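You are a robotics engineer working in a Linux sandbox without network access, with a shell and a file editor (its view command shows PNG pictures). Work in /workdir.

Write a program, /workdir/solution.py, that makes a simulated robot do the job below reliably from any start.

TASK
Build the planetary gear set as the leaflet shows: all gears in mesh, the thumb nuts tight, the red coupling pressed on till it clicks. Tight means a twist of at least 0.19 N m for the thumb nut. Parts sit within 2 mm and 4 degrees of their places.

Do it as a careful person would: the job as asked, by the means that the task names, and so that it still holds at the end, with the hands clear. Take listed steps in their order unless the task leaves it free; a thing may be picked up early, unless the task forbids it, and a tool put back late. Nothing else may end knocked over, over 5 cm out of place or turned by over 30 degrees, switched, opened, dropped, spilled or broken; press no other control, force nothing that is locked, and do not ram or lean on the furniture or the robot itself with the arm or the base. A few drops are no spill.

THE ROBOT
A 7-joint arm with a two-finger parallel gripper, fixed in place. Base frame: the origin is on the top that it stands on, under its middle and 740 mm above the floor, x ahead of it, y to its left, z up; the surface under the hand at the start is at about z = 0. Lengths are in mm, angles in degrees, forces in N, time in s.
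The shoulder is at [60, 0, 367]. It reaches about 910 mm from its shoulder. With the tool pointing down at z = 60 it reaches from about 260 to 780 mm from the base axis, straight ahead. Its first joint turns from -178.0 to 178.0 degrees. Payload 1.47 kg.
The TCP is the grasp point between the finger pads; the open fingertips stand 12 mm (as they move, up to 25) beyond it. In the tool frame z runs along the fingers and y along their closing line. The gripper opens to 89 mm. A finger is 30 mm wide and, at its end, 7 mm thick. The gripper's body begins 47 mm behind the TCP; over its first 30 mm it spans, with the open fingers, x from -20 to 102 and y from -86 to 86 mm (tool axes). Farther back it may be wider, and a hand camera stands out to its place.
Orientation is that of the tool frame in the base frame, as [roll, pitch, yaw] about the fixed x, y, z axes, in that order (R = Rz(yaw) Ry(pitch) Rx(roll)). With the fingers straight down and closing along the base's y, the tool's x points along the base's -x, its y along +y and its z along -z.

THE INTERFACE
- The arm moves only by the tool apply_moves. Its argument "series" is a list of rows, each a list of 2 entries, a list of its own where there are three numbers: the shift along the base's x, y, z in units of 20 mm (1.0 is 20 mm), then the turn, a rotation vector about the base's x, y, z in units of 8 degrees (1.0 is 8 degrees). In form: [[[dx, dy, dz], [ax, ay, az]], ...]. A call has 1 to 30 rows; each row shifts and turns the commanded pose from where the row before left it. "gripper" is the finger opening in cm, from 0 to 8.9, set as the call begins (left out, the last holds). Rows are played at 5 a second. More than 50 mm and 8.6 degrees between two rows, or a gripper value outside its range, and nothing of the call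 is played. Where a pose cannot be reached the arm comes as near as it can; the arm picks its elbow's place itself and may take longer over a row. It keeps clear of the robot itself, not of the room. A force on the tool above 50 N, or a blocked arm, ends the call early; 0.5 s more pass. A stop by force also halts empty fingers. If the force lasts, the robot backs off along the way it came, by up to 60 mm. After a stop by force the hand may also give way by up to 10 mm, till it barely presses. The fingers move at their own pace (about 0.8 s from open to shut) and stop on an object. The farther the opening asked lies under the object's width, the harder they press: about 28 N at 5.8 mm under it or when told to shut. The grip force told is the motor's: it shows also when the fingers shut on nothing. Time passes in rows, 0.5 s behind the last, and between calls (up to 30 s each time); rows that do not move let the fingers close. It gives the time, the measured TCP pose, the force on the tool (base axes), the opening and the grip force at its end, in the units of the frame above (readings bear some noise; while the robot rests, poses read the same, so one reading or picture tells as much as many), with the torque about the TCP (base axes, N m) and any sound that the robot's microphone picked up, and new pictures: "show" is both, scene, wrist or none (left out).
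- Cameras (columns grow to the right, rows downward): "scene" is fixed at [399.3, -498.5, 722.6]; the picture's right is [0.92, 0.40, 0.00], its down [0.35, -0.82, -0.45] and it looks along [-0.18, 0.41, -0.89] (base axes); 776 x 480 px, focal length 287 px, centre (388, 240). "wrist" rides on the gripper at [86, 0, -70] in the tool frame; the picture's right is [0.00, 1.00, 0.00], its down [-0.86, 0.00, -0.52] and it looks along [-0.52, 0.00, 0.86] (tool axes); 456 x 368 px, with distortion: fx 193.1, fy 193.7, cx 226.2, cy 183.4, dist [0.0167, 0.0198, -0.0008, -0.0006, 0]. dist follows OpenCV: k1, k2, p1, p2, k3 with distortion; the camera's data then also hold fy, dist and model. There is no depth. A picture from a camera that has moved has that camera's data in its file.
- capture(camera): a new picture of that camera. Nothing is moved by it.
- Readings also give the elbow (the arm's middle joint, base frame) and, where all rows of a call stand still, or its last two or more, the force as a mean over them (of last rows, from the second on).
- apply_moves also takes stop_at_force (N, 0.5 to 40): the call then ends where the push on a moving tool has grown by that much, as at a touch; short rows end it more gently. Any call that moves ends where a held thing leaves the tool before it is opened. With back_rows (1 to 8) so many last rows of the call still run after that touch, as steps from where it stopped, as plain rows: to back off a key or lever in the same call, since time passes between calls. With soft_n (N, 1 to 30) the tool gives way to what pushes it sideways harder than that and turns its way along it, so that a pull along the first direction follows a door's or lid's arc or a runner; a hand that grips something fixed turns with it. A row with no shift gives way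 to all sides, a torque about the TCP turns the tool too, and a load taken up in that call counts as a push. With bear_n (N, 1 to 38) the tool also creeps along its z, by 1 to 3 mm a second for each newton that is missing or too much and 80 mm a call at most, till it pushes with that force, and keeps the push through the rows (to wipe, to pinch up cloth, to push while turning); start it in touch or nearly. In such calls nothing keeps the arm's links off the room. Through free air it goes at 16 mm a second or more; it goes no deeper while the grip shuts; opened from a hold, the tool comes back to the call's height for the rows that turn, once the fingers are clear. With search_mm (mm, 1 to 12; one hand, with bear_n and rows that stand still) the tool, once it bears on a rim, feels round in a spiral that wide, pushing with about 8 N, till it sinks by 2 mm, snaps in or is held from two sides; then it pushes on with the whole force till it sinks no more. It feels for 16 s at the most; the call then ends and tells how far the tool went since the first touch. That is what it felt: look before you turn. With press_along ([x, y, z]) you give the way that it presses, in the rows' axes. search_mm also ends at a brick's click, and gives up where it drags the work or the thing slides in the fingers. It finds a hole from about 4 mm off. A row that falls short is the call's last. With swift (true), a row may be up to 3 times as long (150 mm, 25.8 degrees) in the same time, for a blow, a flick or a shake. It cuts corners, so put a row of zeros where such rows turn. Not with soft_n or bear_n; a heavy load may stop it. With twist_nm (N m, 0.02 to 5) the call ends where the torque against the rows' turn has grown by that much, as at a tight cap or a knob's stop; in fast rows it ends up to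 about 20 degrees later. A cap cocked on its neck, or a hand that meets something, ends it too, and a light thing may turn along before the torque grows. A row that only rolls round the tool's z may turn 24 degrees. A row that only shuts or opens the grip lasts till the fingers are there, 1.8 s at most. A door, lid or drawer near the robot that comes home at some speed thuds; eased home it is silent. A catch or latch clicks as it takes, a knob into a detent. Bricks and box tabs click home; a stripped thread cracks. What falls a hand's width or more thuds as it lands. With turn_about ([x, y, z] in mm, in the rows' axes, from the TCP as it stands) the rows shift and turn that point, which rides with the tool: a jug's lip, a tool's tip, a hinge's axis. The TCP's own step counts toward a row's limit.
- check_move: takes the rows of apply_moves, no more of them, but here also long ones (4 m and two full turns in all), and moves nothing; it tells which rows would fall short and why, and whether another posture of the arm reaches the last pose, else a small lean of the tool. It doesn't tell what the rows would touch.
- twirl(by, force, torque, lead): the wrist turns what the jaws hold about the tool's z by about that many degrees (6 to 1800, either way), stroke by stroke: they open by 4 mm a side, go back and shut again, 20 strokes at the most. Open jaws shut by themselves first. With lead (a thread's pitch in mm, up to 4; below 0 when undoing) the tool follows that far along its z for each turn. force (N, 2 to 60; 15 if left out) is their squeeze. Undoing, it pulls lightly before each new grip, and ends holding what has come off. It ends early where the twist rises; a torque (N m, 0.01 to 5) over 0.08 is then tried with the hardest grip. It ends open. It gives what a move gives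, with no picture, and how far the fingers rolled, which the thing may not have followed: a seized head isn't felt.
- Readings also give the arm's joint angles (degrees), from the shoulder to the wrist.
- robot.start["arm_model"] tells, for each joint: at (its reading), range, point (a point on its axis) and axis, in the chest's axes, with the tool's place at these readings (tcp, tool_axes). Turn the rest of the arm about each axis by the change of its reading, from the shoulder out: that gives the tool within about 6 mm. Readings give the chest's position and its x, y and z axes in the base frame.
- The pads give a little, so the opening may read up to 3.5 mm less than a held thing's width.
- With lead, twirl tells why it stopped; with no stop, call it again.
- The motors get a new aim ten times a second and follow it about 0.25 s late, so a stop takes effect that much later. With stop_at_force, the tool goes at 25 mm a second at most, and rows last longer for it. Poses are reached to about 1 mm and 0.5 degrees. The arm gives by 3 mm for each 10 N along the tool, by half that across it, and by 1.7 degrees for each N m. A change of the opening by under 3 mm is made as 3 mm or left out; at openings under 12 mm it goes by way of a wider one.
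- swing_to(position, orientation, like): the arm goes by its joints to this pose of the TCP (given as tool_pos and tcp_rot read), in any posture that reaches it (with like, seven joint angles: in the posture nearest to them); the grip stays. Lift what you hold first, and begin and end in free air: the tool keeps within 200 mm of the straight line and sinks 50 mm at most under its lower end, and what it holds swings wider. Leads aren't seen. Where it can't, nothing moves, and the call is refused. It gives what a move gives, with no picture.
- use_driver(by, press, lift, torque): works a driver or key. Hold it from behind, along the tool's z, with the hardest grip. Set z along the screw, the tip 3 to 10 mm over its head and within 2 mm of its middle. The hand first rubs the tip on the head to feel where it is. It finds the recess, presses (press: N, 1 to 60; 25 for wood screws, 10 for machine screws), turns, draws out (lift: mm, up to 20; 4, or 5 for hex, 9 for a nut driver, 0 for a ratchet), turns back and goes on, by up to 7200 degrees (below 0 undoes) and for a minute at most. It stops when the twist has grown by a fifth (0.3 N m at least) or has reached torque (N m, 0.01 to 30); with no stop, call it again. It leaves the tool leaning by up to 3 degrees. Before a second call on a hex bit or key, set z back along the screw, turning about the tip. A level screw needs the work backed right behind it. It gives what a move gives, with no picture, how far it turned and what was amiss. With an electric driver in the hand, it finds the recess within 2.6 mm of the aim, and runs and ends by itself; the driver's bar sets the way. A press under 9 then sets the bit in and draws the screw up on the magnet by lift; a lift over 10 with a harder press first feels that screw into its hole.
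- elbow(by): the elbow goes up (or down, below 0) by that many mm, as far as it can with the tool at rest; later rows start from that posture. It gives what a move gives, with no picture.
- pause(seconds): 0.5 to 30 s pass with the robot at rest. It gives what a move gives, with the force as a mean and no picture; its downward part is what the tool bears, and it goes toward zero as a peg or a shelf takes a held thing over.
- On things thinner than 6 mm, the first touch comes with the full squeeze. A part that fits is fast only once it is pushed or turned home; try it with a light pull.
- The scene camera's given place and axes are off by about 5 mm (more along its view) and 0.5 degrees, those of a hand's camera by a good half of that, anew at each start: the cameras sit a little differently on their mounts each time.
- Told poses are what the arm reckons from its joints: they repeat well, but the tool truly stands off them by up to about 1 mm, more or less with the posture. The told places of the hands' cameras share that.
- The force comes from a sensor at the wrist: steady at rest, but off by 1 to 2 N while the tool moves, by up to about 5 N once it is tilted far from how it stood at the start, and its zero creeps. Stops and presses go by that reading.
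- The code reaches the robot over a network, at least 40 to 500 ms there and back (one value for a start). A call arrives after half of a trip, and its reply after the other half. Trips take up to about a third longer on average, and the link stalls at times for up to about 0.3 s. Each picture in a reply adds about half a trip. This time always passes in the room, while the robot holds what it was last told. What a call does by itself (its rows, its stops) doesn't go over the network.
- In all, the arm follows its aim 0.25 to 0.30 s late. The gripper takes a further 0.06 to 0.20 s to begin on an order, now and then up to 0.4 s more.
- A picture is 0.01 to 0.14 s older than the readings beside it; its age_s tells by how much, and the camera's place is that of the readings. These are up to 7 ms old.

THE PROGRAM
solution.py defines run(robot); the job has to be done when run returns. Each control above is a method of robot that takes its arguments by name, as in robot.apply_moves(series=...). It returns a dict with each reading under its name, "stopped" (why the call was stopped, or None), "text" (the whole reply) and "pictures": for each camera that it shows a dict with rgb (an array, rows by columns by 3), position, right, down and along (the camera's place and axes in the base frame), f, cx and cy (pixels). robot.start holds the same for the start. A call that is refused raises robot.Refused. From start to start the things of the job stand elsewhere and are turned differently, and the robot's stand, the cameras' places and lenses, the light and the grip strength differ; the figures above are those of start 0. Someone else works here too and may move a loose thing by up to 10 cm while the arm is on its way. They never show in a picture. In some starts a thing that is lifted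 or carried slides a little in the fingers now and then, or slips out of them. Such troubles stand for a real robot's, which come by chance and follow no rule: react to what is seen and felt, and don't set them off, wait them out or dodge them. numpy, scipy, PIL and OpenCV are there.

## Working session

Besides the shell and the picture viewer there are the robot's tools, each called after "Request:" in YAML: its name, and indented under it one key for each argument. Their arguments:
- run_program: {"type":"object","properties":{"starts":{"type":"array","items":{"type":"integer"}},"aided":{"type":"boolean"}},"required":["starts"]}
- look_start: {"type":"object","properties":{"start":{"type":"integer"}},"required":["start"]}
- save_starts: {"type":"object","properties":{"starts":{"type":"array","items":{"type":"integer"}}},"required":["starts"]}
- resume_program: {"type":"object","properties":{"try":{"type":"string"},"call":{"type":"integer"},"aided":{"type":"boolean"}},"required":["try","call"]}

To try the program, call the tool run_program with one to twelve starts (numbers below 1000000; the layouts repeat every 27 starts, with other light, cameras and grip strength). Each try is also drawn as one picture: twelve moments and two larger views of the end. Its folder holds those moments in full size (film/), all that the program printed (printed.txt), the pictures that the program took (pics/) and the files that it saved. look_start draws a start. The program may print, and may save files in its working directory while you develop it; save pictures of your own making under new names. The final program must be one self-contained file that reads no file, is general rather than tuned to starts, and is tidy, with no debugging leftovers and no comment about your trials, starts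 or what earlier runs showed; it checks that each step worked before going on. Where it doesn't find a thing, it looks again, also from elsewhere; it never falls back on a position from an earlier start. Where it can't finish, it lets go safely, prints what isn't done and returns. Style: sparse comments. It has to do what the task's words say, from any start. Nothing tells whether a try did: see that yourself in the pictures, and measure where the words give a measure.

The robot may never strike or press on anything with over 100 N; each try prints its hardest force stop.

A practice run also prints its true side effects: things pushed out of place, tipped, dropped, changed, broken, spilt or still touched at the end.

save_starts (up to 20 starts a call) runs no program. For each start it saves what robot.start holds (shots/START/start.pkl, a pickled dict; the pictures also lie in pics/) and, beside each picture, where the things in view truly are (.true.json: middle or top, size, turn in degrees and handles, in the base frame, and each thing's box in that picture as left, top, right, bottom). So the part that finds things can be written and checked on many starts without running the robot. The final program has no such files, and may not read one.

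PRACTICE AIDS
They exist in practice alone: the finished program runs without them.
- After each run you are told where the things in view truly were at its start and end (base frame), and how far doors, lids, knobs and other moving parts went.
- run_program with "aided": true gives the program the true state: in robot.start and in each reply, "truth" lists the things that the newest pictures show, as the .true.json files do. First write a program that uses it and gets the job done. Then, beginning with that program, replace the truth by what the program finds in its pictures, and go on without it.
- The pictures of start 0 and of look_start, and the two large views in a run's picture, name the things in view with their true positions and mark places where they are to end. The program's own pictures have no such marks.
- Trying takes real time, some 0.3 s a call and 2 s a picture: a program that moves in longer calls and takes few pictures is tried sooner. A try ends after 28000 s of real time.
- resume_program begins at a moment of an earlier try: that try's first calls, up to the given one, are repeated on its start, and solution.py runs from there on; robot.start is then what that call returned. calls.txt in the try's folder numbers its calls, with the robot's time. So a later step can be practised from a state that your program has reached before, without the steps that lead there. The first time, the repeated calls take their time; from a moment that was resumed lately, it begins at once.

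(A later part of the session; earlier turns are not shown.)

Request:
run_program:
  starts: [10,22,23,20,14,2,16,25,7,1,0,13]
  aided: true

```text
start 10: the program crashed; ended at 0 s after 0 calls; force stops 0; side effects: none; picture: runs/017_start10/film.png
truly, at the start (base frame, mm): planet carrier middle [418.0, 328.0, 32.0], turned 41.0 degrees; ring gear middle [300.0, 118.0, 7.0], turned 28.0 degrees; planet pin middle [459.0, 182.0, 25.0], turned 48.0 degrees; planet gear middle [248.0, 383.0, 12.0], turned 51.0 degrees; planet pin middle [721.0, 408.0, 25.0], turned 98.0 degrees; planet gear middle [583.0, 304.0, 12.0], turned 165.0 degrees; planet pin middle [312.0, 397.0, 25.0], turned -99.0 degrees; planet gear middle [575.0, 568.0, 12.0], turned 66.0 degrees; bronze bush middle [161.0, 33.0, 7.0], turned -23.0 degrees; sun gear middle [509.0, 450.0, 13.0], turned 88.0 degrees; carrier cover middle [159.0, 244.0, 9.0], turned 120.0 degrees; thumb nut middle [578.0, 397.0, 12.0], turned -18.0 degrees; thumb nut middle [383.0, 546.0, 12.0], turned -99.0 degrees; thumb nut middle [664.0, 533.0, 12.0], turned 140.0 degrees; drive coupling middle [200.0, 346.0, 13.0], turned 163.0 degrees; leaflet middle [173.0, 535.0, 133.0], turned 42.0 degrees
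truly, at the end (base frame, mm): planet carrier middle [418.0, 328.0, 32.0], turned 41.0 degrees; ring gear middle [300.0, 118.0, 7.0], turned 28.0 degrees; planet pin middle [459.0, 182.0, 25.0], turned 48.0 degrees; planet gear middle [248.0, 383.0, 12.0], turned 51.0 degrees; planet pin middle [721.0, 408.0, 25.0], turned 98.0 degrees; planet gear middle [583.0, 304.0, 12.0], turned 165.0 degrees; planet pin middle [312.0, 397.0, 25.0], turned -99.0 degrees; planet gear middle [575.0, 568.0, 12.0], turned 66.0 degrees; bronze bush middle [161.0, 33.0, 7.0], turned -23.0 degrees; sun gear middle [509.0, 450.0, 13.0], turned 88.0 degrees; carrier cover middle [159.0, 244.0, 9.0], turned 120.0 degrees; thumb nut middle [578.0, 397.0, 12.0], turned -18.0 degrees; thumb nut middle [383.0, 546.0, 12.0], turned -99.0 degrees; thumb nut middle [664.0, 533.0, 12.0], turned 140.0 degrees; drive coupling middle [200.0, 346.0, 13.0], turned 163.0 degrees; leaflet middle [173.0, 535.0, 133.0], turned 42.0 degrees
Traceback (most recent call last):
  File "solution.py", line 2137, in run
    wrapm(Job,'match',lambda j,r,v,p:note(' match',p.kind,r.score,err(p.kind,j.site.carrier@r.pose)))
    ~~~~~^^^^^^^^^^^^^^^^^^^^^^^^^^^^^^^^^^^^^^^^^^^^^^^^^^^^^^^^^^^^^^^^^^^^^^^^^^^^^^^^^^^^^^^^^^^^
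  File "solution.py", line 2116, in wrapm
    old=getattr(cls,name)
AttributeError: type object 'Job' has no attribute 'match'

start 22: the program crashed; ended at 0 s after 0 calls; force stops 0; side effects: none; picture: runs/017_start22/film.png
truly, at the start (base frame, mm): planet carrier middle [548.0, -21.0, 32.0], turned -93.0 degrees; ring gear middle [740.0, 13.0, 7.0], turned 48.0 degrees; planet pin middle [314.0, 7.0, 25.0], turned 136.0 degrees; planet gear middle [370.0, -96.0, 12.0], turned 6.0 degrees; planet pin middle [546.0, -156.0, 25.0], turned -123.0 degrees; planet gear middle [472.0, -167.0, 12.0], turned 32.0 degrees; planet pin middle [245.0, -273.0, 9.0], turned 169.0 degrees; planet gear middle [283.0, -282.0, 12.0], turned 94.0 degrees; bronze bush middle [811.0, -160.0, 7.0], turned 146.0 degrees; sun gear middle [272.0, 75.0, 35.0], turned 79.0 degrees; carrier cover middle [722.0, -164.0, 9.0], turned 103.0 degrees; thumb nut middle [243.0, -120.0, 12.0], turned 74.0 degrees; thumb nut middle [366.0, 12.0, 12.0], turned 95.0 degrees; thumb nut middle [442.0, -245.0, 12.0], turned 122.0 degrees; drive coupling middle [601.0, -168.0, 13.0], turned 137.0 degrees; leaflet middle [562.0, -423.0, 133.0], turned 180.0 degrees
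truly, at the end (base frame, mm): planet carrier middle [548.0, -21.0, 32.0], turned -93.0 degrees; ring gear middle [740.0, 13.0, 7.0], turned 48.0 degrees; planet pin middle [314.0, 7.0, 25.0], turned 136.0 degrees; planet gear middle [370.0, -96.0, 12.0], turned 6.0 degrees; planet pin middle [546.0, -156.0, 25.0], turned -123.0 degrees; planet gear middle [472.0, -167.0, 12.0], turned 32.0 degrees; planet pin middle [245.0, -273.0, 9.0], turned 169.0 degrees; planet gear middle [283.0, -282.0, 12.0], turned 94.0 degrees; bronze bush middle [811.0, -160.0, 7.0], turned 146.0 degrees; sun gear middle [272.0, 75.0, 35.0], turned 79.0 degrees; carrier cover middle [722.0, -164.0, 9.0], turned 103.0 degrees; thumb nut middle [243.0, -120.0, 12.0], turned 74.0 degrees; thumb nut middle [366.0, 12.0, 12.0], turned 95.0 degrees; thumb nut middle [442.0, -245.0, 12.0], turned 122.0 degrees; drive coupling middle [601.0, -168.0, 13.0], turned 137.0 degrees; leaflet middle [562.0, -423.0, 133.0], turned 180.0 degrees
Traceback (most recent call last):
  File "solution.py", line 2137, in run
    wrapm(Job,'match',lambda j,r,v,p:note(' match',p.kind,r.score,err(p.kind,j.site.carrier@r.pose)))
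    ~~~~~^^^^^^^^^^^^^^^^^^^^^^^^^^^^^^^^^^^^^^^^^^^^^^^^^^^^^^^^^^^^^^^^^^^^^^^^^^^^^^^^^^^^^^^^^^^^
  File "solution.py", line 2116, in wrapm
    old=getattr(cls,name)
AttributeError: type object 'Job' has no attribute 'match'

start 23: the program crashed; ended at 0 s after 0 calls; force stops 0; side effects: none; picture: runs/017_start23/film.png
truly, at the start (base frame, mm): planet carrier middle [497.0, -7.0, 32.0], turned -169.0 degrees; ring gear middle [682.0, 131.0, 7.0], turned 166.0 degrees; planet pin middle [316.0, 131.0, 25.0], turned 138.0 degrees; planet gear middle [284.0, 64.0, 12.0], turned 167.0 degrees; planet pin middle [237.0, 136.0, 25.0], turned -92.0 degrees; planet gear middle [552.0, 192.0, 12.0], turned -141.0 degrees; planet pin middle [354.0, 34.0, 25.0], turned 41.0 degrees; planet gear middle [472.0, 123.0, 12.0], turned -132.0 degrees; bronze bush middle [836.0, 201.0, 7.0], turned 35.0 degrees; sun gear middle [210.0, -150.0, 35.0], turned 55.0 degrees; carrier cover middle [790.0, -96.0, 9.0], turned 34.0 degrees; thumb nut middle [199.0, 84.0, 12.0], turned 167.0 degrees; thumb nut middle [372.0, 167.0, 12.0], turned 19.0 degrees; thumb nut middle [396.0, 111.0, 12.0], turned 47.0 degrees
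truly, at the end (base frame, mm): planet carrier middle [497.0, -7.0, 32.0], turned -169.0 degrees; ring gear middle [682.0, 131.0, 7.0], turned 166.0 degrees; planet pin middle [316.0, 131.0, 25.0], turned 138.0 degrees; planet gear middle [284.0, 64.0, 12.0], turned 167.0 degrees; planet pin middle [237.0, 136.0, 25.0], turned -92.0 degrees; planet gear middle [552.0, 192.0, 12.0], turned -141.0 degrees; planet pin middle [354.0, 34.0, 25.0], turned 41.0 degrees; planet gear middle [472.0, 123.0, 12.0], turned -132.0 degrees; bronze bush middle [836.0, 201.0, 7.0], turned 35.0 degrees; sun gear middle [210.0, -150.0, 35.0], turned 55.0 degrees; carrier cover middle [790.0, -96.0, 9.0], turned 34.0 degrees; thumb nut middle [199.0, 84.0, 12.0], turned 167.0 degrees; thumb nut middle [372.0, 167.0, 12.0], turned 19.0 degrees; thumb nut middle [396.0, 111.0, 12.0], turned 47.0 degrees
Traceback (most recent call last):
  File "solution.py", line 2137, in run
    wrapm(Job,'match',lambda j,r,v,p:note(' match',p.kind,r.score,err(p.kind,j.site.carrier@r.pose)))
    ~~~~~^^^^^^^^^^^^^^^^^^^^^^^^^^^^^^^^^^^^^^^^^^^^^^^^^^^^^^^^^^^^^^^^^^^^^^^^^^^^^^^^^^^^^^^^^^^^
  File "solution.py", line 2116, in wrapm
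    old=getattr(cls,name)
AttributeError: type object 'Job' has no attribute 'match'

start 20: the program crashed; ended at 0 s after 0 calls; force stops 0; side effects: none; picture: runs/017_start20/film.png
truly, at the start (base frame, mm): planet carrier middle [491.0, 42.0, 32.0], turned 178.0 degrees; ring gear middle [673.0, 6.0, 7.0], turned -110.0 degrees; planet pin middle [505.0, 165.0, 25.0], turned 132.0 degrees; planet gear middle [291.0, 124.0, 12.0], turned -15.0 degrees; planet pin middle [158.0, 19.0, 25.0], turned 26.0 degrees; planet gear middle [406.0, 222.0, 12.0], turned -114.0 degrees; planet pin middle [378.0, -85.0, 25.0], turned -18.0 degrees; planet gear middle [303.0, -103.0, 12.0], turned 29.0 degrees; bronze bush middle [320.0, 29.0, 7.0], turned -3.0 degrees; sun gear middle [248.0, 31.0, 35.0], turned -34.0 degrees; carrier cover middle [846.0, 52.0, 9.0], turned -180.0 degrees; thumb nut middle [436.0, -106.0, 12.0], turned -171.0 degrees; thumb nut middle [607.0, 138.0, 12.0], turned 147.0 degrees; thumb nut middle [245.0, 181.0, 12.0], turned 1.0 degrees; drive coupling middle [651.0, 193.0, 13.0], turned 30.0 degrees
truly, at the end (base frame, mm): planet carrier middle [491.0, 42.0, 32.0], turned 178.0 degrees; ring gear middle [673.0, 6.0, 7.0], turned -110.0 degrees; planet pin middle [505.0, 165.0, 25.0], turned 132.0 degrees; planet gear middle [291.0, 124.0, 12.0], turned -15.0 degrees; planet pin middle [158.0, 19.0, 25.0], turned 26.0 degrees; planet gear middle [406.0, 222.0, 12.0], turned -114.0 degrees; planet pin middle [378.0, -85.0, 25.0], turned -18.0 degrees; planet gear middle [303.0, -103.0, 12.0], turned 29.0 degrees; bronze bush middle [320.0, 29.0, 7.0], turned -3.0 degrees; sun gear middle [248.0, 31.0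, 35.0], turned -34.0 degrees; carrier cover middle [846.0, 52.0, 9.0], turned -180.0 degrees; thumb nut middle [436.0, -106.0, 12.0], turned -171.0 degrees; thumb nut middle [607.0, 138.0, 12.0], turned 147.0 degrees; thumb nut middle [245.0, 181.0, 12.0], turned 1.0 degrees; drive coupling middle [651.0, 193.0, 13.0], turned 30.0 degrees
Traceback (most recent call last):
  File "solution.py", line 2137, in run
    wrapm(Job,'match',lambda j,r,v,p:note(' match',p.kind,r.score,err(p.kind,j.site.carrier@r.pose)))
    ~~~~~^^^^^^^^^^^^^^^^^^^^^^^^^^^^^^^^^^^^^^^^^^^^^^^^^^^^^^^^^^^^^^^^^^^^^^^^^^^^^^^^^^^^^^^^^^^^
  File "solution.py", line 2116, in wrapm
    old=getattr(cls,name)
AttributeError: type object 'Job' has no attribute 'match'

start 14: the program crashed; ended at 0 s after 0 calls; force stops 0; side effects: none; picture: runs/017_start14/film.png
truly, at the start (base frame, mm): planet carrier middle [460.0, -26.0, 32.0], turned -84.0 degrees; ring gear middle [648.0, 13.0, 7.0], turned 98.0 degrees; planet pin middle [304.0, -253.0, 25.0], turned -94.0 degrees; planet gear middle [428.0, -153.0, 12.0], turned -12.0 degrees; planet pin middle [192.0, -259.0, 25.0], turned -10.0 degrees; planet gear middle [362.0, -186.0, 12.0], turned 89.0 degrees; planet pin middle [504.0, -183.0, 25.0], turned -56.0 degrees; planet gear middle [164.0, -104.0, 12.0], turned -72.0 degrees; bronze bush middle [346.0, -35.0, 7.0], turned 4.0 degrees; sun gear middle [295.0, -146.0, 35.0], turned -38.0 degrees; carrier cover middle [615.0, -189.0, 9.0], turned -156.0 degrees; thumb nut middle [225.0, -172.0, 12.0], turned -110.0 degrees; thumb nut middle [266.0, -51.0, 12.0], turned 147.0 degrees; thumb nut middle [210.0, 61.0, 12.0], turned 122.0 degrees; drive coupling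 middle [827.0, -76.0, 13.0], turned -168.0 degrees
truly, at the end (base frame, mm): planet carrier middle [460.0, -26.0, 32.0], turned -84.0 degrees; ring gear middle [648.0, 13.0, 7.0], turned 98.0 degrees; planet pin middle [304.0, -253.0, 25.0], turned -94.0 degrees; planet gear middle [428.0, -153.0, 12.0], turned -12.0 degrees; planet pin middle [192.0, -259.0, 25.0], turned -10.0 degrees; planet gear middle [362.0, -186.0, 12.0], turned 89.0 degrees; planet pin middle [504.0, -183.0, 25.0], turned -56.0 degrees; planet gear middle [164.0, -104.0, 12.0], turned -72.0 degrees; bronze bush middle [346.0, -35.0, 7.0], turned 4.0 degrees; sun gear middle [295.0, -146.0, 35.0], turned -38.0 degrees; carrier cover middle [615.0, -189.0, 9.0], turned -156.0 degrees; thumb nut middle [225.0, -172.0, 12.0], turned -110.0 degrees; thumb nut middle [266.0, -51.0, 12.0], turned 147.0 degrees; thumb nut middle [210.0, 61.0, 12.0], turned 122.0 degrees; drive coupling middle [827.0, -76.0, 13.0], turned -168.0 degrees
Traceback (most recent call last):
  File "solution.py", line 2137, in run
    wrapm(Job,'match',lambda j,r,v,p:note(' match',p.kind,r.score,err(p.kind,j.site.carrier@r.pose)))
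    ~~~~~^^^^^^^^^^^^^^^^^^^^^^^^^^^^^^^^^^^^^^^^^^^^^^^^^^^^^^^^^^^^^^^^^^^^^^^^^^^^^^^^^^^^^^^^^^^^
  File "solution.py", line 2116, in wrapm
    old=getattr(cls,name)
AttributeError: type object 'Job' has no attribute 'match'

start 2: the program crashed; ended at 0 s after 0 calls; force stops 0; side effects: none; picture: runs/017_start2/film.png
truly, at the start (base frame, mm): planet carrier middle [530.0, -41.0, 32.0], turned 167.0 degrees; ring gear middle [708.0, 37.0, 7.0], turned 90.0 degrees; planet pin middle [559.0, -179.0, 25.0], turned 32.0 degrees; planet gear middle [339.0, 23.0, 12.0], turned 143.0 degrees; planet pin middle [401.0, -88.0, 25.0], turned 90.0 degrees; planet gear middle [175.0, -10.0, 12.0], turned -10.0 degrees; planet pin middle [403.0, -219.0, 25.0], turned -79.0 degrees; planet gear middle [270.0, -213.0, 12.0], turned -58.0 degrees; bronze bush middle [699.0, -90.0, 7.0], turned 178.0 degrees; sun gear middle [184.0, -150.0, 40.0], turned 180.0 degrees; carrier cover middle [711.0, -257.0, 9.0], turned 103.0 degrees; thumb nut middle [434.0, -173.0, 12.0], turned 174.0 degrees; thumb nut middle [561.0, 104.0, 12.0], turned 135.0 degrees; thumb nut middle [396.0, -38.0, 12.0], turned 73.0 degrees; drive coupling middle [857.0, 17.0, 13.0], turned -138.0 degrees; leaflet middle [407.0, -372.0, 133.0], turned 178.0 degrees
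truly, at the end (base frame, mm): planet carrier middle [530.0, -41.0, 32.0], turned 167.0 degrees; ring gear middle [708.0, 37.0, 7.0], turned 90.0 degrees; planet pin middle [559.0, -179.0, 25.0], turned 32.0 degrees; planet gear middle [339.0, 23.0, 12.0], turned 143.0 degrees; planet pin middle [401.0, -88.0, 25.0], turned 90.0 degrees; planet gear middle [175.0, -10.0, 12.0], turned -10.0 degrees; planet pin middle [403.0, -219.0, 25.0], turned -79.0 degrees; planet gear middle [270.0, -213.0, 12.0], turned -58.0 degrees; bronze bush middle [699.0, -90.0, 7.0], turned 178.0 degrees; sun gear middle [184.0, -150.0, 40.0], turned 180.0 degrees; carrier cover middle [711.0, -257.0, 9.0], turned 103.0 degrees; thumb nut middle [434.0, -173.0, 12.0], turned 174.0 degrees; thumb nut middle [561.0, 104.0, 12.0], turned 135.0 degrees; thumb nut middle [396.0, -38.0, 12.0], turned 73.0 degrees; drive coupling middle [857.0, 17.0, 13.0], turned -138.0 degrees; leaflet middle [407.0, -372.0, 133.0], turned 178.0 degrees
Traceback (most recent call last):
  File "solution.py", line 2137, in run
    wrapm(Job,'match',lambda j,r,v,p:note(' match',p.kind,r.score,err(p.kind,j.site.carrier@r.pose)))
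    ~~~~~^^^^^^^^^^^^^^^^^^^^^^^^^^^^^^^^^^^^^^^^^^^^^^^^^^^^^^^^^^^^^^^^^^^^^^^^^^^^^^^^^^^^^^^^^^^^
  File "solution.py", line 2116, in wrapm
    old=getattr(cls,name)
AttributeError: type object 'Job' has no attribute 'match'

start 16: the program crashed; ended at 0 s after 0 calls; force stops 0; side effects: none; picture: runs/017_start16/film.png
truly, at the start (base frame, mm): planet carrier middle [514.0, 101.0, 32.0], turned 89.0 degrees; ring gear middle [709.0, 133.0, 7.0], turned -177.0 degrees; planet pin middle [472.0, -47.0, 25.0], turned -132.0 degrees; planet gear middle [570.0, -25.0, 12.0], turned 19.0 degrees; planet pin middle [243.0, 134.0, 25.0], turned -166.0 degrees; planet gear middle [450.0, 221.0, 12.0], turned -158.0 degrees; planet pin middle [584.0, -100.0, 25.0], turned 2.0 degrees; planet gear middle [311.0, 198.0, 12.0], turned 33.0 degrees; bronze bush middle [591.0, 217.0, 7.0], turned 179.0 degrees; sun gear middle [203.0, -119.0, 35.0], turned 178.0 degrees; carrier cover middle [881.0, -18.0, 9.0], turned -89.0 degrees; thumb nut middle [629.0, 37.0, 12.0], turned -97.0 degrees; thumb nut middle [388.0, 49.0, 12.0], turned 107.0 degrees; thumb nut middle [438.0, -95.0, 12.0], turned -76.0 degrees; drive coupling middle [686.0, -5.0, 13.0], turned -50.0 degrees
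truly, at the end (base frame, mm): planet carrier middle [514.0, 101.0, 32.0], turned 89.0 degrees; ring gear middle [709.0, 133.0, 7.0], turned -177.0 degrees; planet pin middle [472.0, -47.0, 25.0], turned -132.0 degrees; planet gear middle [570.0, -25.0, 12.0], turned 19.0 degrees; planet pin middle [243.0, 134.0, 25.0], turned -166.0 degrees; planet gear middle [450.0, 221.0, 12.0], turned -158.0 degrees; planet pin middle [584.0, -100.0, 25.0], turned 2.0 degrees; planet gear middle [311.0, 198.0, 12.0], turned 33.0 degrees; bronze bush middle [591.0, 217.0, 7.0], turned 179.0 degrees; sun gear middle [203.0, -119.0, 35.0], turned 178.0 degrees; carrier cover middle [881.0, -18.0, 9.0], turned -89.0 degrees; thumb nut middle [629.0, 37.0, 12.0], turned -97.0 degrees; thumb nut middle [388.0, 49.0, 12.0], turned 107.0 degrees; thumb nut middle [438.0, -95.0, 12.0], turned -76.0 degrees; drive coupling middle [686.0, -5.0, 13.0], turned -50.0 degrees
Traceback (most recent call last):
  File "solution.py", line 2137, in run
    wrapm(Job,'match',lambda j,r,v,p:note(' match',p.kind,r.score,err(p.kind,j.site.carrier@r.pose)))
    ~~~~~^^^^^^^^^^^^^^^^^^^^^^^^^^^^^^^^^^^^^^^^^^^^^^^^^^^^^^^^^^^^^^^^^^^^^^^^^^^^^^^^^^^^^^^^^^^^
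  File "solution.py", line 2116, in wrapm
    old=getattr(cls,name)
AttributeError: type object 'Job' has no attribute 'match'

start 25: the program crashed; ended at 0 s after 0 calls; force stops 0; side effects: none; picture: runs/017_start25/film.png
truly, at the start (base frame, mm): planet carrier middle [503.0, 126.0, 32.0], turned 79.0 degrees; ring gear middle [708.0, 38.0, 7.0], turned 119.0 degrees; planet pin middle [483.0, -112.0, 25.0], turned 52.0 degrees; planet gear middle [264.0, 145.0, 12.0], turned -34.0 degrees; planet pin middle [544.0, -46.0, 25.0], turned 104.0 degrees; planet gear middle [253.0, -17.0, 12.0], turned 72.0 degrees; planet pin middle [398.0, -44.0, 25.0], turned 116.0 degrees; planet gear middle [399.0, -100.0, 12.0], turned 100.0 degrees; bronze bush middle [496.0, -54.0, 7.0], turned 11.0 degrees; sun gear middle [276.0, 56.0, 35.0], turned 109.0 degrees; carrier cover middle [846.0, -115.0, 9.0], turned 3.0 degrees; thumb nut middle [598.0, -160.0, 12.0], turned -13.0 degrees; thumb nut middle [257.0, -154.0, 12.0], turned 92.0 degrees; thumb nut middle [331.0, 44.0, 12.0], turned 8.0 degrees; drive coupling middle [853.0, -25.0, 13.0], turned 34.0 degrees
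truly, at the end (base frame, mm): planet carrier middle [503.0, 126.0, 32.0], turned 79.0 degrees; ring gear middle [708.0, 38.0, 7.0], turned 119.0 degrees; planet pin middle [483.0, -112.0, 25.0], turned 52.0 degrees; planet gear middle [264.0, 145.0, 12.0], turned -34.0 degrees; planet pin middle [544.0, -46.0, 25.0], turned 104.0 degrees; planet gear middle [253.0, -17.0, 12.0], turned 72.0 degrees; planet pin middle [398.0, -44.0, 25.0], turned 116.0 degrees; planet gear middle [399.0, -100.0, 12.0], turned 100.0 degrees; bronze bush middle [496.0, -54.0, 7.0], turned 11.0 degrees; sun gear middle [276.0, 56.0, 35.0], turned 109.0 degrees; carrier cover middle [846.0, -115.0, 9.0], turned 3.0 degrees; thumb nut middle [598.0, -160.0, 12.0], turned -13.0 degrees; thumb nut middle [257.0, -154.0, 12.0], turned 92.0 degrees; thumb nut middle [331.0, 44.0, 12.0], turned 8.0 degrees; drive coupling middle [853.0, -25.0, 13.0], turned 34.0 degrees
Traceback (most recent call last):
  File "solution.py", line 2137, in run
    wrapm(Job,'match',lambda j,r,v,p:note(' match',p.kind,r.score,err(p.kind,j.site.carrier@r.pose)))
    ~~~~~^^^^^^^^^^^^^^^^^^^^^^^^^^^^^^^^^^^^^^^^^^^^^^^^^^^^^^^^^^^^^^^^^^^^^^^^^^^^^^^^^^^^^^^^^^^^
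  File "solution.py", line 2116, in wrapm
    old=getattr(cls,name)
AttributeError: type object 'Job' has no attribute 'match'

start 7: the program crashed; ended at 0 s after 0 calls; force stops 0; side effects: none; picture: runs/017_start7/film.png
truly, at the start (base frame, mm): planet carrier middle [506.0, -35.0, 32.0], turned -153.0 degrees; ring gear middle [838.0, -6.0, 7.0], turned 174.0 degrees; planet pin middle [411.0, -185.0, 25.0], turned -65.0 degrees; planet gear middle [701.0, -94.0, 12.0], turned -77.0 degrees; planet pin middle [240.0, 127.0, 25.0], turned -177.0 degrees; planet gear middle [346.0, -209.0, 12.0], turned 174.0 degrees; planet pin middle [522.0, -193.0, 25.0], turned 60.0 degrees; planet gear middle [180.0, -73.0, 12.0], turned 130.0 degrees; bronze bush middle [679.0, -174.0, 7.0], turned 33.0 degrees; sun gear middle [375.0, -70.0, 35.0], turned 89.0 degrees; carrier cover middle [703.0, -336.0, 9.0], turned 12.0 degrees; thumb nut middle [213.0, -227.0, 12.0], turned 149.0 degrees; thumb nut middle [302.0, 87.0, 12.0], turned 84.0 degrees; thumb nut middle [362.0, 17.0, 12.0], turned 174.0 degrees; drive coupling middle [647.0, 22.0, 13.0], turned -150.0 degrees
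truly, at the end (base frame, mm): planet carrier middle [506.0, -35.0, 32.0], turned -153.0 degrees; ring gear middle [838.0, -6.0, 7.0], turned 174.0 degrees; planet pin middle [411.0, -185.0, 25.0], turned -65.0 degrees; planet gear middle [701.0, -94.0, 12.0], turned -77.0 degrees; planet pin middle [240.0, 127.0, 25.0], turned -177.0 degrees; planet gear middle [346.0, -209.0, 12.0], turned 174.0 degrees; planet pin middle [522.0, -193.0, 25.0], turned 60.0 degrees; planet gear middle [180.0, -73.0, 12.0], turned 130.0 degrees; bronze bush middle [679.0, -174.0, 7.0], turned 33.0 degrees; sun gear middle [375.0, -70.0, 35.0], turned 89.0 degrees; carrier cover middle [703.0, -336.0, 9.0], turned 12.0 degrees; thumb nut middle [213.0, -227.0, 12.0], turned 149.0 degrees; thumb nut middle [302.0, 87.0, 12.0], turned 84.0 degrees; thumb nut middle [362.0, 17.0, 12.0], turned 174.0 degrees; drive coupling middle [647.0, 22.0, 13.0], turned -150.0 degrees
Traceback (most recent call last):
  File "solution.py", line 2137, in run
    wrapm(Job,'match',lambda j,r,v,p:note(' match',p.kind,r.score,err(p.kind,j.site.carrier@r.pose)))
    ~~~~~^^^^^^^^^^^^^^^^^^^^^^^^^^^^^^^^^^^^^^^^^^^^^^^^^^^^^^^^^^^^^^^^^^^^^^^^^^^^^^^^^^^^^^^^^^^^
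  File "solution.py", line 2116, in wrapm
    old=getattr(cls,name)
AttributeError: type object 'Job' has no attribute 'match'

start 1: the program crashed; ended at 0 s after 0 calls; force stops 0; side effects: none; picture: runs/017_start1/film.png
truly, at the start (base frame, mm): planet carrier middle [540.0, 21.0, 32.0], turned -174.0 degrees; ring gear middle [242.0, -47.0, 7.0], turned -34.0 degrees; planet pin middle [386.0, 49.0, 25.0], turned -137.0 degrees; planet gear middle [783.0, 261.0, 12.0], turned 104.0 degrees; planet pin middle [403.0, 96.0, 25.0], turned -167.0 degrees; planet gear middle [684.0, -82.0, 12.0], turned 109.0 degrees; planet pin middle [837.0, 60.0, 25.0], turned -118.0 degrees; planet gear middle [662.0, 48.0, 12.0], turned 69.0 degrees; bronze bush middle [615.0, 217.0, 7.0], turned -31.0 degrees; sun gear middle [729.0, 36.0, 35.0], turned 77.0 degrees; carrier cover middle [315.0, 142.0, 9.0], turned -22.0 degrees; thumb nut middle [760.0, -86.0, 12.0], turned 16.0 degrees; thumb nut middle [709.0, 207.0, 12.0], turned 19.0 degrees; thumb nut middle [753.0, -21.0, 12.0], turned 93.0 degrees; drive coupling middle [163.0, 138.0, 13.0], turned -96.0 degrees
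truly, at the end (base frame, mm): planet carrier middle [540.0, 21.0, 32.0], turned -174.0 degrees; ring gear middle [242.0, -47.0, 7.0], turned -34.0 degrees; planet pin middle [386.0, 49.0, 25.0], turned -137.0 degrees; planet gear middle [783.0, 261.0, 12.0], turned 104.0 degrees; planet pin middle [403.0, 96.0, 25.0], turned -167.0 degrees; planet gear middle [684.0, -82.0, 12.0], turned 109.0 degrees; planet pin middle [837.0, 60.0, 25.0], turned -118.0 degrees; planet gear middle [662.0, 48.0, 12.0], turned 69.0 degrees; bronze bush middle [615.0, 217.0, 7.0], turned -31.0 degrees; sun gear middle [729.0, 36.0, 35.0], turned 77.0 degrees; carrier cover middle [315.0, 142.0, 9.0], turned -22.0 degrees; thumb nut middle [760.0, -86.0, 12.0], turned 16.0 degrees; thumb nut middle [709.0, 207.0, 12.0], turned 19.0 degrees; thumb nut middle [753.0, -21.0, 12.0], turned 93.0 degrees; drive coupling middle [163.0, 138.0, 13.0], turned -96.0 degrees
Traceback (most recent call last):
  File "solution.py", line 2137, in run
    wrapm(Job,'match',lambda j,r,v,p:note(' match',p.kind,r.score,err(p.kind,j.site.carrier@r.pose)))
    ~~~~~^^^^^^^^^^^^^^^^^^^^^^^^^^^^^^^^^^^^^^^^^^^^^^^^^^^^^^^^^^^^^^^^^^^^^^^^^^^^^^^^^^^^^^^^^^^^
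  File "solution.py", line 2116, in wrapm
    old=getattr(cls,name)
AttributeError: type object 'Job' has no attribute 'match'

start 0: the program crashed; ended at 0 s after 0 calls; force stops 0; side effects: none; picture: runs/017_start0/film.png
truly, at the start (base frame, mm): planet carrier middle [400.0, -307.0, 32.0], turned -45.0 degrees; ring gear middle [137.0, -266.0, 7.0], turned -155.0 degrees; planet pin middle [412.0, -170.0, 25.0], turned -94.0 degrees; planet gear middle [529.0, -375.0, 12.0], turned 95.0 degrees; planet pin middle [325.0, -470.0, 25.0], turned 173.0 degrees; planet gear middle [438.0, -539.0, 12.0], turned 48.0 degrees; planet pin middle [526.0, -245.0, 25.0], turned 109.0 degrees; planet gear middle [700.0, -389.0, 12.0], turned -36.0 degrees; bronze bush middle [380.0, -81.0, 7.0], turned -143.0 degrees; sun gear middle [597.0, -561.0, 35.0], turned 164.0 degrees; carrier cover middle [209.0, -25.0, 9.0], turned 113.0 degrees; thumb nut middle [585.0, -269.0, 12.0], turned 15.0 degrees; thumb nut middle [284.0, -408.0, 12.0], turned 174.0 degrees; thumb nut middle [394.0, -501.0, 12.0], turned -53.0 degrees; drive coupling middle [300.0, -186.0, 13.0], turned -171.0 degrees; leaflet middle [650.0, -138.0, 133.0], turned -44.0 degrees
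truly, at the end (base frame, mm): planet carrier middle [400.0, -307.0, 32.0], turned -45.0 degrees; ring gear middle [137.0, -266.0, 7.0], turned -155.0 degrees; planet pin middle [412.0, -170.0, 25.0], turned -94.0 degrees; planet gear middle [529.0, -375.0, 12.0], turned 95.0 degrees; planet pin middle [325.0, -470.0, 25.0], turned 173.0 degrees; planet gear middle [438.0, -539.0, 12.0], turned 48.0 degrees; planet pin middle [526.0, -245.0, 25.0], turned 109.0 degrees; planet gear middle [700.0, -389.0, 12.0], turned -36.0 degrees; bronze bush middle [380.0, -81.0, 7.0], turned -143.0 degrees; sun gear middle [597.0, -561.0, 35.0], turned 164.0 degrees; carrier cover middle [209.0, -25.0, 9.0], turned 113.0 degrees; thumb nut middle [585.0, -269.0, 12.0], turned 15.0 degrees; thumb nut middle [284.0, -408.0, 12.0], turned 174.0 degrees; thumb nut middle [394.0, -501.0, 12.0], turned -53.0 degrees; drive coupling middle [300.0, -186.0, 13.0], turned -171.0 degrees; leaflet middle [650.0, -138.0, 133.0], turned -44.0 degrees
Traceback (most recent call last):
  File "solution.py", line 2137, in run
    wrapm(Job,'match',lambda j,r,v,p:note(' match',p.kind,r.score,err(p.kind,j.site.carrier@r.pose)))
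    ~~~~~^^^^^^^^^^^^^^^^^^^^^^^^^^^^^^^^^^^^^^^^^^^^^^^^^^^^^^^^^^^^^^^^^^^^^^^^^^^^^^^^^^^^^^^^^^^^
  File "solution.py", line 2116, in wrapm
    old=getattr(cls,name)
AttributeError: type object 'Job' has no attribute 'match'

start 13: the program crashed; ended at 0 s after 0 calls; force stops 0; side effects: none; picture: runs/017_start13/film.png
truly, at the start (base frame, mm): planet carrier middle [476.0, 94.0, 32.0], turned 11.0 degrees; ring gear middle [267.0, -89.0, 7.0], turned 95.0 degrees; planet pin middle [521.0, -38.0, 25.0], turned 74.0 degrees; planet gear middle [674.0, -35.0, 12.0], turned -61.0 degrees; planet pin middle [771.0, 286.0, 25.0], turned -138.0 degrees; planet gear middle [620.0, 61.0, 12.0], turned -44.0 degrees; planet pin middle [499.0, 222.0, 25.0], turned -175.0 degrees; planet gear middle [608.0, -111.0, 12.0], turned 17.0 degrees; bronze bush middle [281.0, 25.0, 7.0], turned 27.0 degrees; sun gear middle [816.0, 150.0, 40.0], turned 0.0 degrees; carrier cover middle [229.0, 197.0, 9.0], turned -80.0 degrees; thumb nut middle [714.0, 87.0, 12.0], turned 143.0 degrees; thumb nut middle [735.0, -70.0, 12.0], turned 112.0 degrees; thumb nut middle [611.0, -44.0, 12.0], turned -37.0 degrees; drive coupling middle [348.0, 102.0, 13.0], turned 43.0 degrees; leaflet middle [525.0, 379.0, 133.0], turned -3.0 degrees
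truly, at the end (base frame, mm): planet carrier middle [476.0, 94.0, 32.0], turned 11.0 degrees; ring gear middle [267.0, -89.0, 7.0], turned 95.0 degrees; planet pin middle [521.0, -38.0, 25.0], turned 74.0 degrees; planet gear middle [674.0, -35.0, 12.0], turned -61.0 degrees; planet pin middle [771.0, 286.0, 25.0], turned -138.0 degrees; planet gear middle [620.0, 61.0, 12.0], turned -44.0 degrees; planet pin middle [499.0, 222.0, 25.0], turned -175.0 degrees; planet gear middle [608.0, -111.0, 12.0], turned 17.0 degrees; bronze bush middle [281.0, 25.0, 7.0], turned 27.0 degrees; sun gear middle [816.0, 150.0, 40.0], turned 0.0 degrees; carrier cover middle [229.0, 197.0, 9.0], turned -80.0 degrees; thumb nut middle [714.0, 87.0, 12.0], turned 143.0 degrees; thumb nut middle [735.0, -70.0, 12.0], turned 112.0 degrees; thumb nut middle [611.0, -44.0, 12.0], turned -37.0 degrees; drive coupling middle [348.0, 102.0, 13.0], turned 43.0 degrees; leaflet middle [525.0, 379.0, 133.0], turned -3.0 degrees
Traceback (most recent call last):
  File "solution.py", line 2137, in run
    wrapm(Job,'match',lambda j,r,v,p:note(' match',p.kind,r.score,err(p.kind,j.site.carrier@r.pose)))
    ~~~~~^^^^^^^^^^^^^^^^^^^^^^^^^^^^^^^^^^^^^^^^^^^^^^^^^^^^^^^^^^^^^^^^^^^^^^^^^^^^^^^^^^^^^^^^^^^^
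  File "solution.py", line 2116, in wrapm
    old=getattr(cls,name)
AttributeError: type object 'Job' has no attribute 'match'
```

```bash
cd /workdir && grep -n "def match" -A22 src_v4/e_job.py; for f in a_geom b_vision c_arm d_plan e_job; do diff <(grep -oE "def \w+" src_v4/$f.py | sort) <(grep -oE "def \w+" src/$f.py | sort); done; python3 -m pyflakes --version; python3 -m pylint --version; cat dev/mock.py
```

```text
215:    def match(self, view, part):
216-        """Draws a part of the assembly onto its edges."""
217-        site, period = self.site, PERIODS.get(part.kind)
218-        shape = part.shape.behind(site.assembly(part), part.pose.inverse())
219-        turns = np.arange(-period / 2, period / 2, period / 12) if part.kind in TEETH else [0]
220-        pose = edge_search([view], shape, spun(site.carrier @ part.pose, turns), disc(1, 0.5))
221-        pose = edge_fit([view], shape, pose, freedom(0.4, 0.4, yaw=bool(period)), (1.5, 1.5))
222-        score = float(edge_scores([view], shape, pose)[0])
223-        return Thing(part.kind, Pose(part.pose.p, site.carrier.R.T @ pose.R), score)
224-
225-    def inspect(self, seat):
226-        """Looks at a place on the carrier from up to three sides; yields the views."""
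227-        arm, site = self.arm, self.site
228-        for roll in (0, -80, 80):
229-            spot = site.carrier(seat.p * (0.5, 0.5, 0))
230-            heading = arm.azimuth(spot) + roll
231-            tool = hand_pose(spot + UP * max(site.assembly().height + 45, seat.p[2] + 80) - polar(10, heading), heading, 5)
232-            self.travel(tool, 70)
233-            view = arm.look()
234-            if self.track(view):
235-                yield view
236-            elif not self.place_carrier(range(-45, 46, 3)):
237-                raise Trouble("the carrier is not in its place")
11a12
> def gaps
23a25
> def settled
24c24
< def holds
---
> def hold_fits
31a32
> def ruled_out
3a4
> def attitudes
6a8
> def contacts
14a17
> def hand_bottom
15a19,20
> def hand_gaps
> def holds
16a22,23
> def let_down
> def let_go_costs
19a27
> def nudge
21,23d28
< def pad_places
< def part_gap
< def pinches
26d30
< def rest_lean
28d31
< def resting
21c21
< def match
---
> def nudge
"""kinematic mock with truth instead of vision: finds runtime errors and planning failures"""
import sys,json,pickle,time,traceback
exec(''.join(open(f'src/{n}.py').read() for n in 'a_geom b_vision c_arm d_plan e_job'.split()))
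exec(open('dev/rec.py').read())
def world(s):
    th=json.load(open(f'shots/{s}/pics/000_scene.true.json'))['things']
    import glob
    if not any(t['name']=='leaflet' for t in th):
        for f in glob.glob(f'runs/*_start{s}/log.pkl')[-1:]: th+=[t for m,k,d in pickle.load(open(f,'rb'))[:30] for t in d.get('truth') or [] if t['name']=='leaflet'][:1]
    out=[];leaf=None
    for t in th:
        k=NM.get(t['name']); c=np.array(t['centre'])
        if k=='leaflet': leaf=t
        elif k=='carrier': car=Pose(c*(1,1,0),spin(t['yaw']))
        elif k:
            if t['tilt']>30:
                lean,foot=RESTS[k][-1]; p=Pose(UP*foot,spin(t['yaw']+(0))@turn([0,lean,0]))
                p=p.moved((c-p([0,0,SHAPES[k].height/2]))*(1,1,0))
            else: p=Pose(np.array([*c[:2],max(t['foot_top_z'][0],0)]),spin(t['yaw']))
            out.append(Thing(k,p,1.3))
    return car,out,leaf
class Mock:
    class Refused(Exception): pass
    def __init__(s,n):
        s.start=pickle.load(open(f'shots/{n}/start.pkl','rb')); s.car,s.things,s.leaf=world(n)
        s.kin=Arm(s); s.pose=s.kin.pose; s.op=88.8; s.held=None; s.clock=0; s.calls=0; s.pics=0; s.notes=[]; s.mom=0; s.snap=''
        s.leafpts=Pose(np.array(s.leaf['centre'])*(1,1,0),spin(s.leaf['yaw']))(leaflet_points()-(0,96.5,0)) if s.leaf else np.array([[9e3,0,0]])
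        s.stand=stand_points(); s.q=s.kin.joints
    def reply(s,stopped=None):
        s.calls+=1; s.clock+=0.8
        return dict(tool_pos=s.pose.p.tolist(),tcp_rot=Rotation.from_matrix(s.pose.R).as_euler('xyz',degrees=True).tolist(),wrist_force=[0,0,0],moment=[0,0,s.mom],opening=s.op,stopped=stopped,text='',heard=s.snap,**{'joint angles':[0]*7},pictures=s.start['pictures'])
    def support(s,t):
        loc=s.car.inverse()@t.pose
        if np.hypot(*loc.p[:2])<60: return t.pose.p[2]-HEIGHTS[t.kind][1]
        return t.skin[:,2].min()
    def apply_moves(s,series,gripper=None,stop_at_force=None,show=None,**k):
        assert 1<=len(series)<=30
        if show: s.pics+=1
        if gripper is not None:
            assert 0<=gripper<=8.9
            g=gripper*10
            if s.held and g>s.op+1:
                t=s.held[0]; s.held=None; loc=s.car.inverse()@t.pose
                if np.hypot(*loc.p[:2])<60: t.pose=t.pose.moved(UP*(HEIGHTS[t.kind][0]-t.pose.p[2]))
                else: t.pose=t.settled().pose
            if not s.held:
                if g<s.op:
                    for t in s.things:
                        l=s.pose.inverse()(t.skin); l=l[(abs(l[:,0])<15)&(abs(l[:,1])<s.op/2)&(l[:,2]<25)&(l[:,2]>-10)]
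                        if len(l) and np.ptp(l[:,1])>g:
                            g=np.ptp(l[:,1])-0.5; s.held=(t,s.pose.inverse()@t.pose)
                            if t.kind=='ring': g=15.2
                s.op=g
            if not s.held: s.mom=0
        for sh,ro in series:
            sh,ro=np.array(sh)*20.,np.array(ro)*8.
            assert np.linalg.norm(sh)<=50 and np.linalg.norm(ro)<=(24 if not sh.any() and not ro[:2].any() else 8.6),(sh,ro)
        for sh,ro in series:
            sh,ro=np.array(sh)*20.,np.array(ro)*8.
            n=int(np.linalg.norm(sh)/(0.5 if stop_at_force else 12))+1
            s.clock+=max(0.2,np.linalg.norm(sh)/25 if stop_at_force else 0)
            for i in range(n):
                new=s.pose.moved(sh/n,ro/n)
                sp=s.kin.spare_reach(new)
                if sp<0 or sp>508: s.notes.append(f'reach {new.p.round()} {sp:.0f}'); return s.reply('short')
                if s.held and s.held[0].kind=='nut' and s.car.inverse()(s.held[0].pose.p)[2]<54 and level_gap(s.held[0].pose.p,s.car.p)<60:
                    t=s.held[0]; t.turned=getattr(t,'turned',0)-ro[2]/n; s.pose=new
                    s.mom=float(np.clip((t.turned-2200)*0.004,0,0.4))
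                    if s.mom>k.get('twist_nm',9): return s.reply('twist')
                    continue
                if s.held:
                    t=s.held[0]; old=t.pose; t.pose=new@s.held[1]
                    if s.support(t)<-0.3 and sh[2]<0:
                        t.pose=old
                        if not stop_at_force: s.notes.append(f'rammed {t.kind}')
                        return s.reply('force')
                if new(corners(hand_boxes(s.op)))[:,2].min()<-0.3:
                    if not stop_at_force: s.notes.append('rammed bench')
                    return s.reply('force')
                if s.op<6 and level_gap(new.p,s.car.p)<5:
                    if new.p[2]<25+102 and stop_at_force: return s.reply('force')
                    if new.p[2]<25+96: s.snap='snap'
                s.pose=new
                if (not stop_at_force or i==n-1) and np.linalg.norm(sh)+np.linalg.norm(ro)>0:
                    B=hand_boxes(s.op)
                    for name,pts in [('stand',s.stand),('leaflet',s.leafpts),('carrier',s.car(SHAPES['carrier'].skin))]+[(t.kind,t.skin) for t in s.things if not(s.held and t is s.held[0]) and level_gap(t.middle,new.p)<260]:
                        if box_gap(new,B,pts)<=0: s.notes.append(f'hand hits {name} at {new.p.round()} tilt {180-new.lean:.0f} roll {wrap(heading_of(new)-s.kin.azimuth(new.p)):.0f} box {[k for k,b in enumerate(B) if box_gap(new,[b],pts)<=0]} held {s.held and s.held[0].kind} in {[f.name for f in traceback.extract_stack()[-8:-3]]}')
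                        if s.held and level_gap(s.held[0].middle,s.car.p)>45 and s.held[0].kind!='ring':
                            sk=s.held[0].shape.skin
                            if box_gap(s.held[0].pose,[(sk.min(0)*.8,sk.max(0)*(.8,.8,1))],pts)<=0: s.notes.append(f'{s.held[0].kind} hits {name} at {new.p.round()} in {[f.name for f in traceback.extract_stack()[-8:-3]]}')
        return s.reply()
    def check_move(s,series):
        assert len(series)<=30
        p=s.pose; ok=True
        for sh,ro in series:
            p=p.moved(np.array(sh)*20.,np.array(ro)*8.); ok&=0<s.kin.spare_reach(p)<508
        return dict(text='every row is in reach' if ok else 'no')
    def swing_to(s,position,orientation,like):
        s.pose=Pose(np.array(position),Rotation.from_euler('xyz',orientation,degrees=True).as_matrix()); s.clock+=3; return s.reply()
    def twirl(s,**k): s.clock+=180; s.op=33; return s.reply('torque')
def patch(m):
    g=globals()
    def fsurvey(site,views,dismissed):
        pts=grid(MAP_TICKS,MAP_TICKS,[0]); mar=330-abs(np.cross(unit(m.car.p),pts)[:,2])
        if m.leaf:
            l=Pose(np.array(m.leaf['centre'])*(1,1,0),spin(m.leaf['yaw'])).inverse()(pts)
            mar=np.minimum(mar,np.hypot(np.maximum(abs(l[:,0])-210,0),np.maximum(abs(l[:,1])-96,0))-1)
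            site.leaflet=m.leafpts
        site.margins=mar.reshape(site.margins.shape).astype(np.float32)
        site.loose=[Thing(t.kind,t.pose,1.3) for t in m.things if level_gap(t.middle,m.car.p)>60]
    Site.survey=fsurvey
    g['carrier_spot']=lambda v:(0.8,m.car.p.copy())
    def pc(job,turns): job.site.carrier=m.car; return True
    Job.place_carrier=pc
    g['fit_mount']=lambda v,p:(1,np.zeros(6),m.car)
    g['edge_scores']=lambda *a:np.array([0.6])
    Job.track=lambda j,v:True; g['best_fit']=lambda v,k,s,l,f:Thing(k,Pose(s))
    def match(j,v,part):
        p=j.site.carrier(part.pose.p); return Thing(part.kind,part.pose,0.6*any(t.kind==part.kind and np.linalg.norm(t.pose.p-p)<2 for t in m.things))
    Job.match=match
    def wh(j,v): j.held=Thing(j.held.kind,m.held[1],0.6)
    Job.watch_hold=wh
    def ap(v,t,r):
        o=min((o for o in m.things if o.kind==t.kind),key=lambda o:level_gap(o.middle,t.middle)); return Thing(t.kind,o.pose,1.5)
    g['appraise']=ap
    if not hasattr(Job,'_grasp'):
        Job._grasp,Job._sd=Job.grasp,Job.set_down
    def gr(j,t,r):
        Job._grasp(j,t,r); tilt=180-r.tool.lean
        if r.cost>20 or tilt>1: m.notes.append(f'{t.kind} r{j.arm.radius(t.middle):.0f} cost {r.cost:.0f} tilt {tilt:.0f} lean {t.pose.lean:.0f}')
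    Job.grasp=gr
    def sd(j,*a): k=j.held.kind; Job._sd(j,*a); m.notes.append(f'setdown {k} {j.site.loose[-1].pose.lean:.0f}')
    Job.set_down=sd
if __name__=='__main__':
  for n in map(int,sys.argv[1:]):
    t0=time.time(); m=Mock(n); patch(m)
    print('==',n,len(m.things)); run(m)
    seen=[]; [seen.append(x) for x in m.notes if x.split(' at ')[0] not in [y.split(' at ')[0] for y in seen[-3:]]]
    print(f'   cpu {time.time()-t0:.0f} clock {m.clock:.0f} calls {m.calls} pics {m.pics}:','; '.join(seen)[:900],flush=True)
python3.13: No module named pyflakes
python3.13: No module named pylint
```

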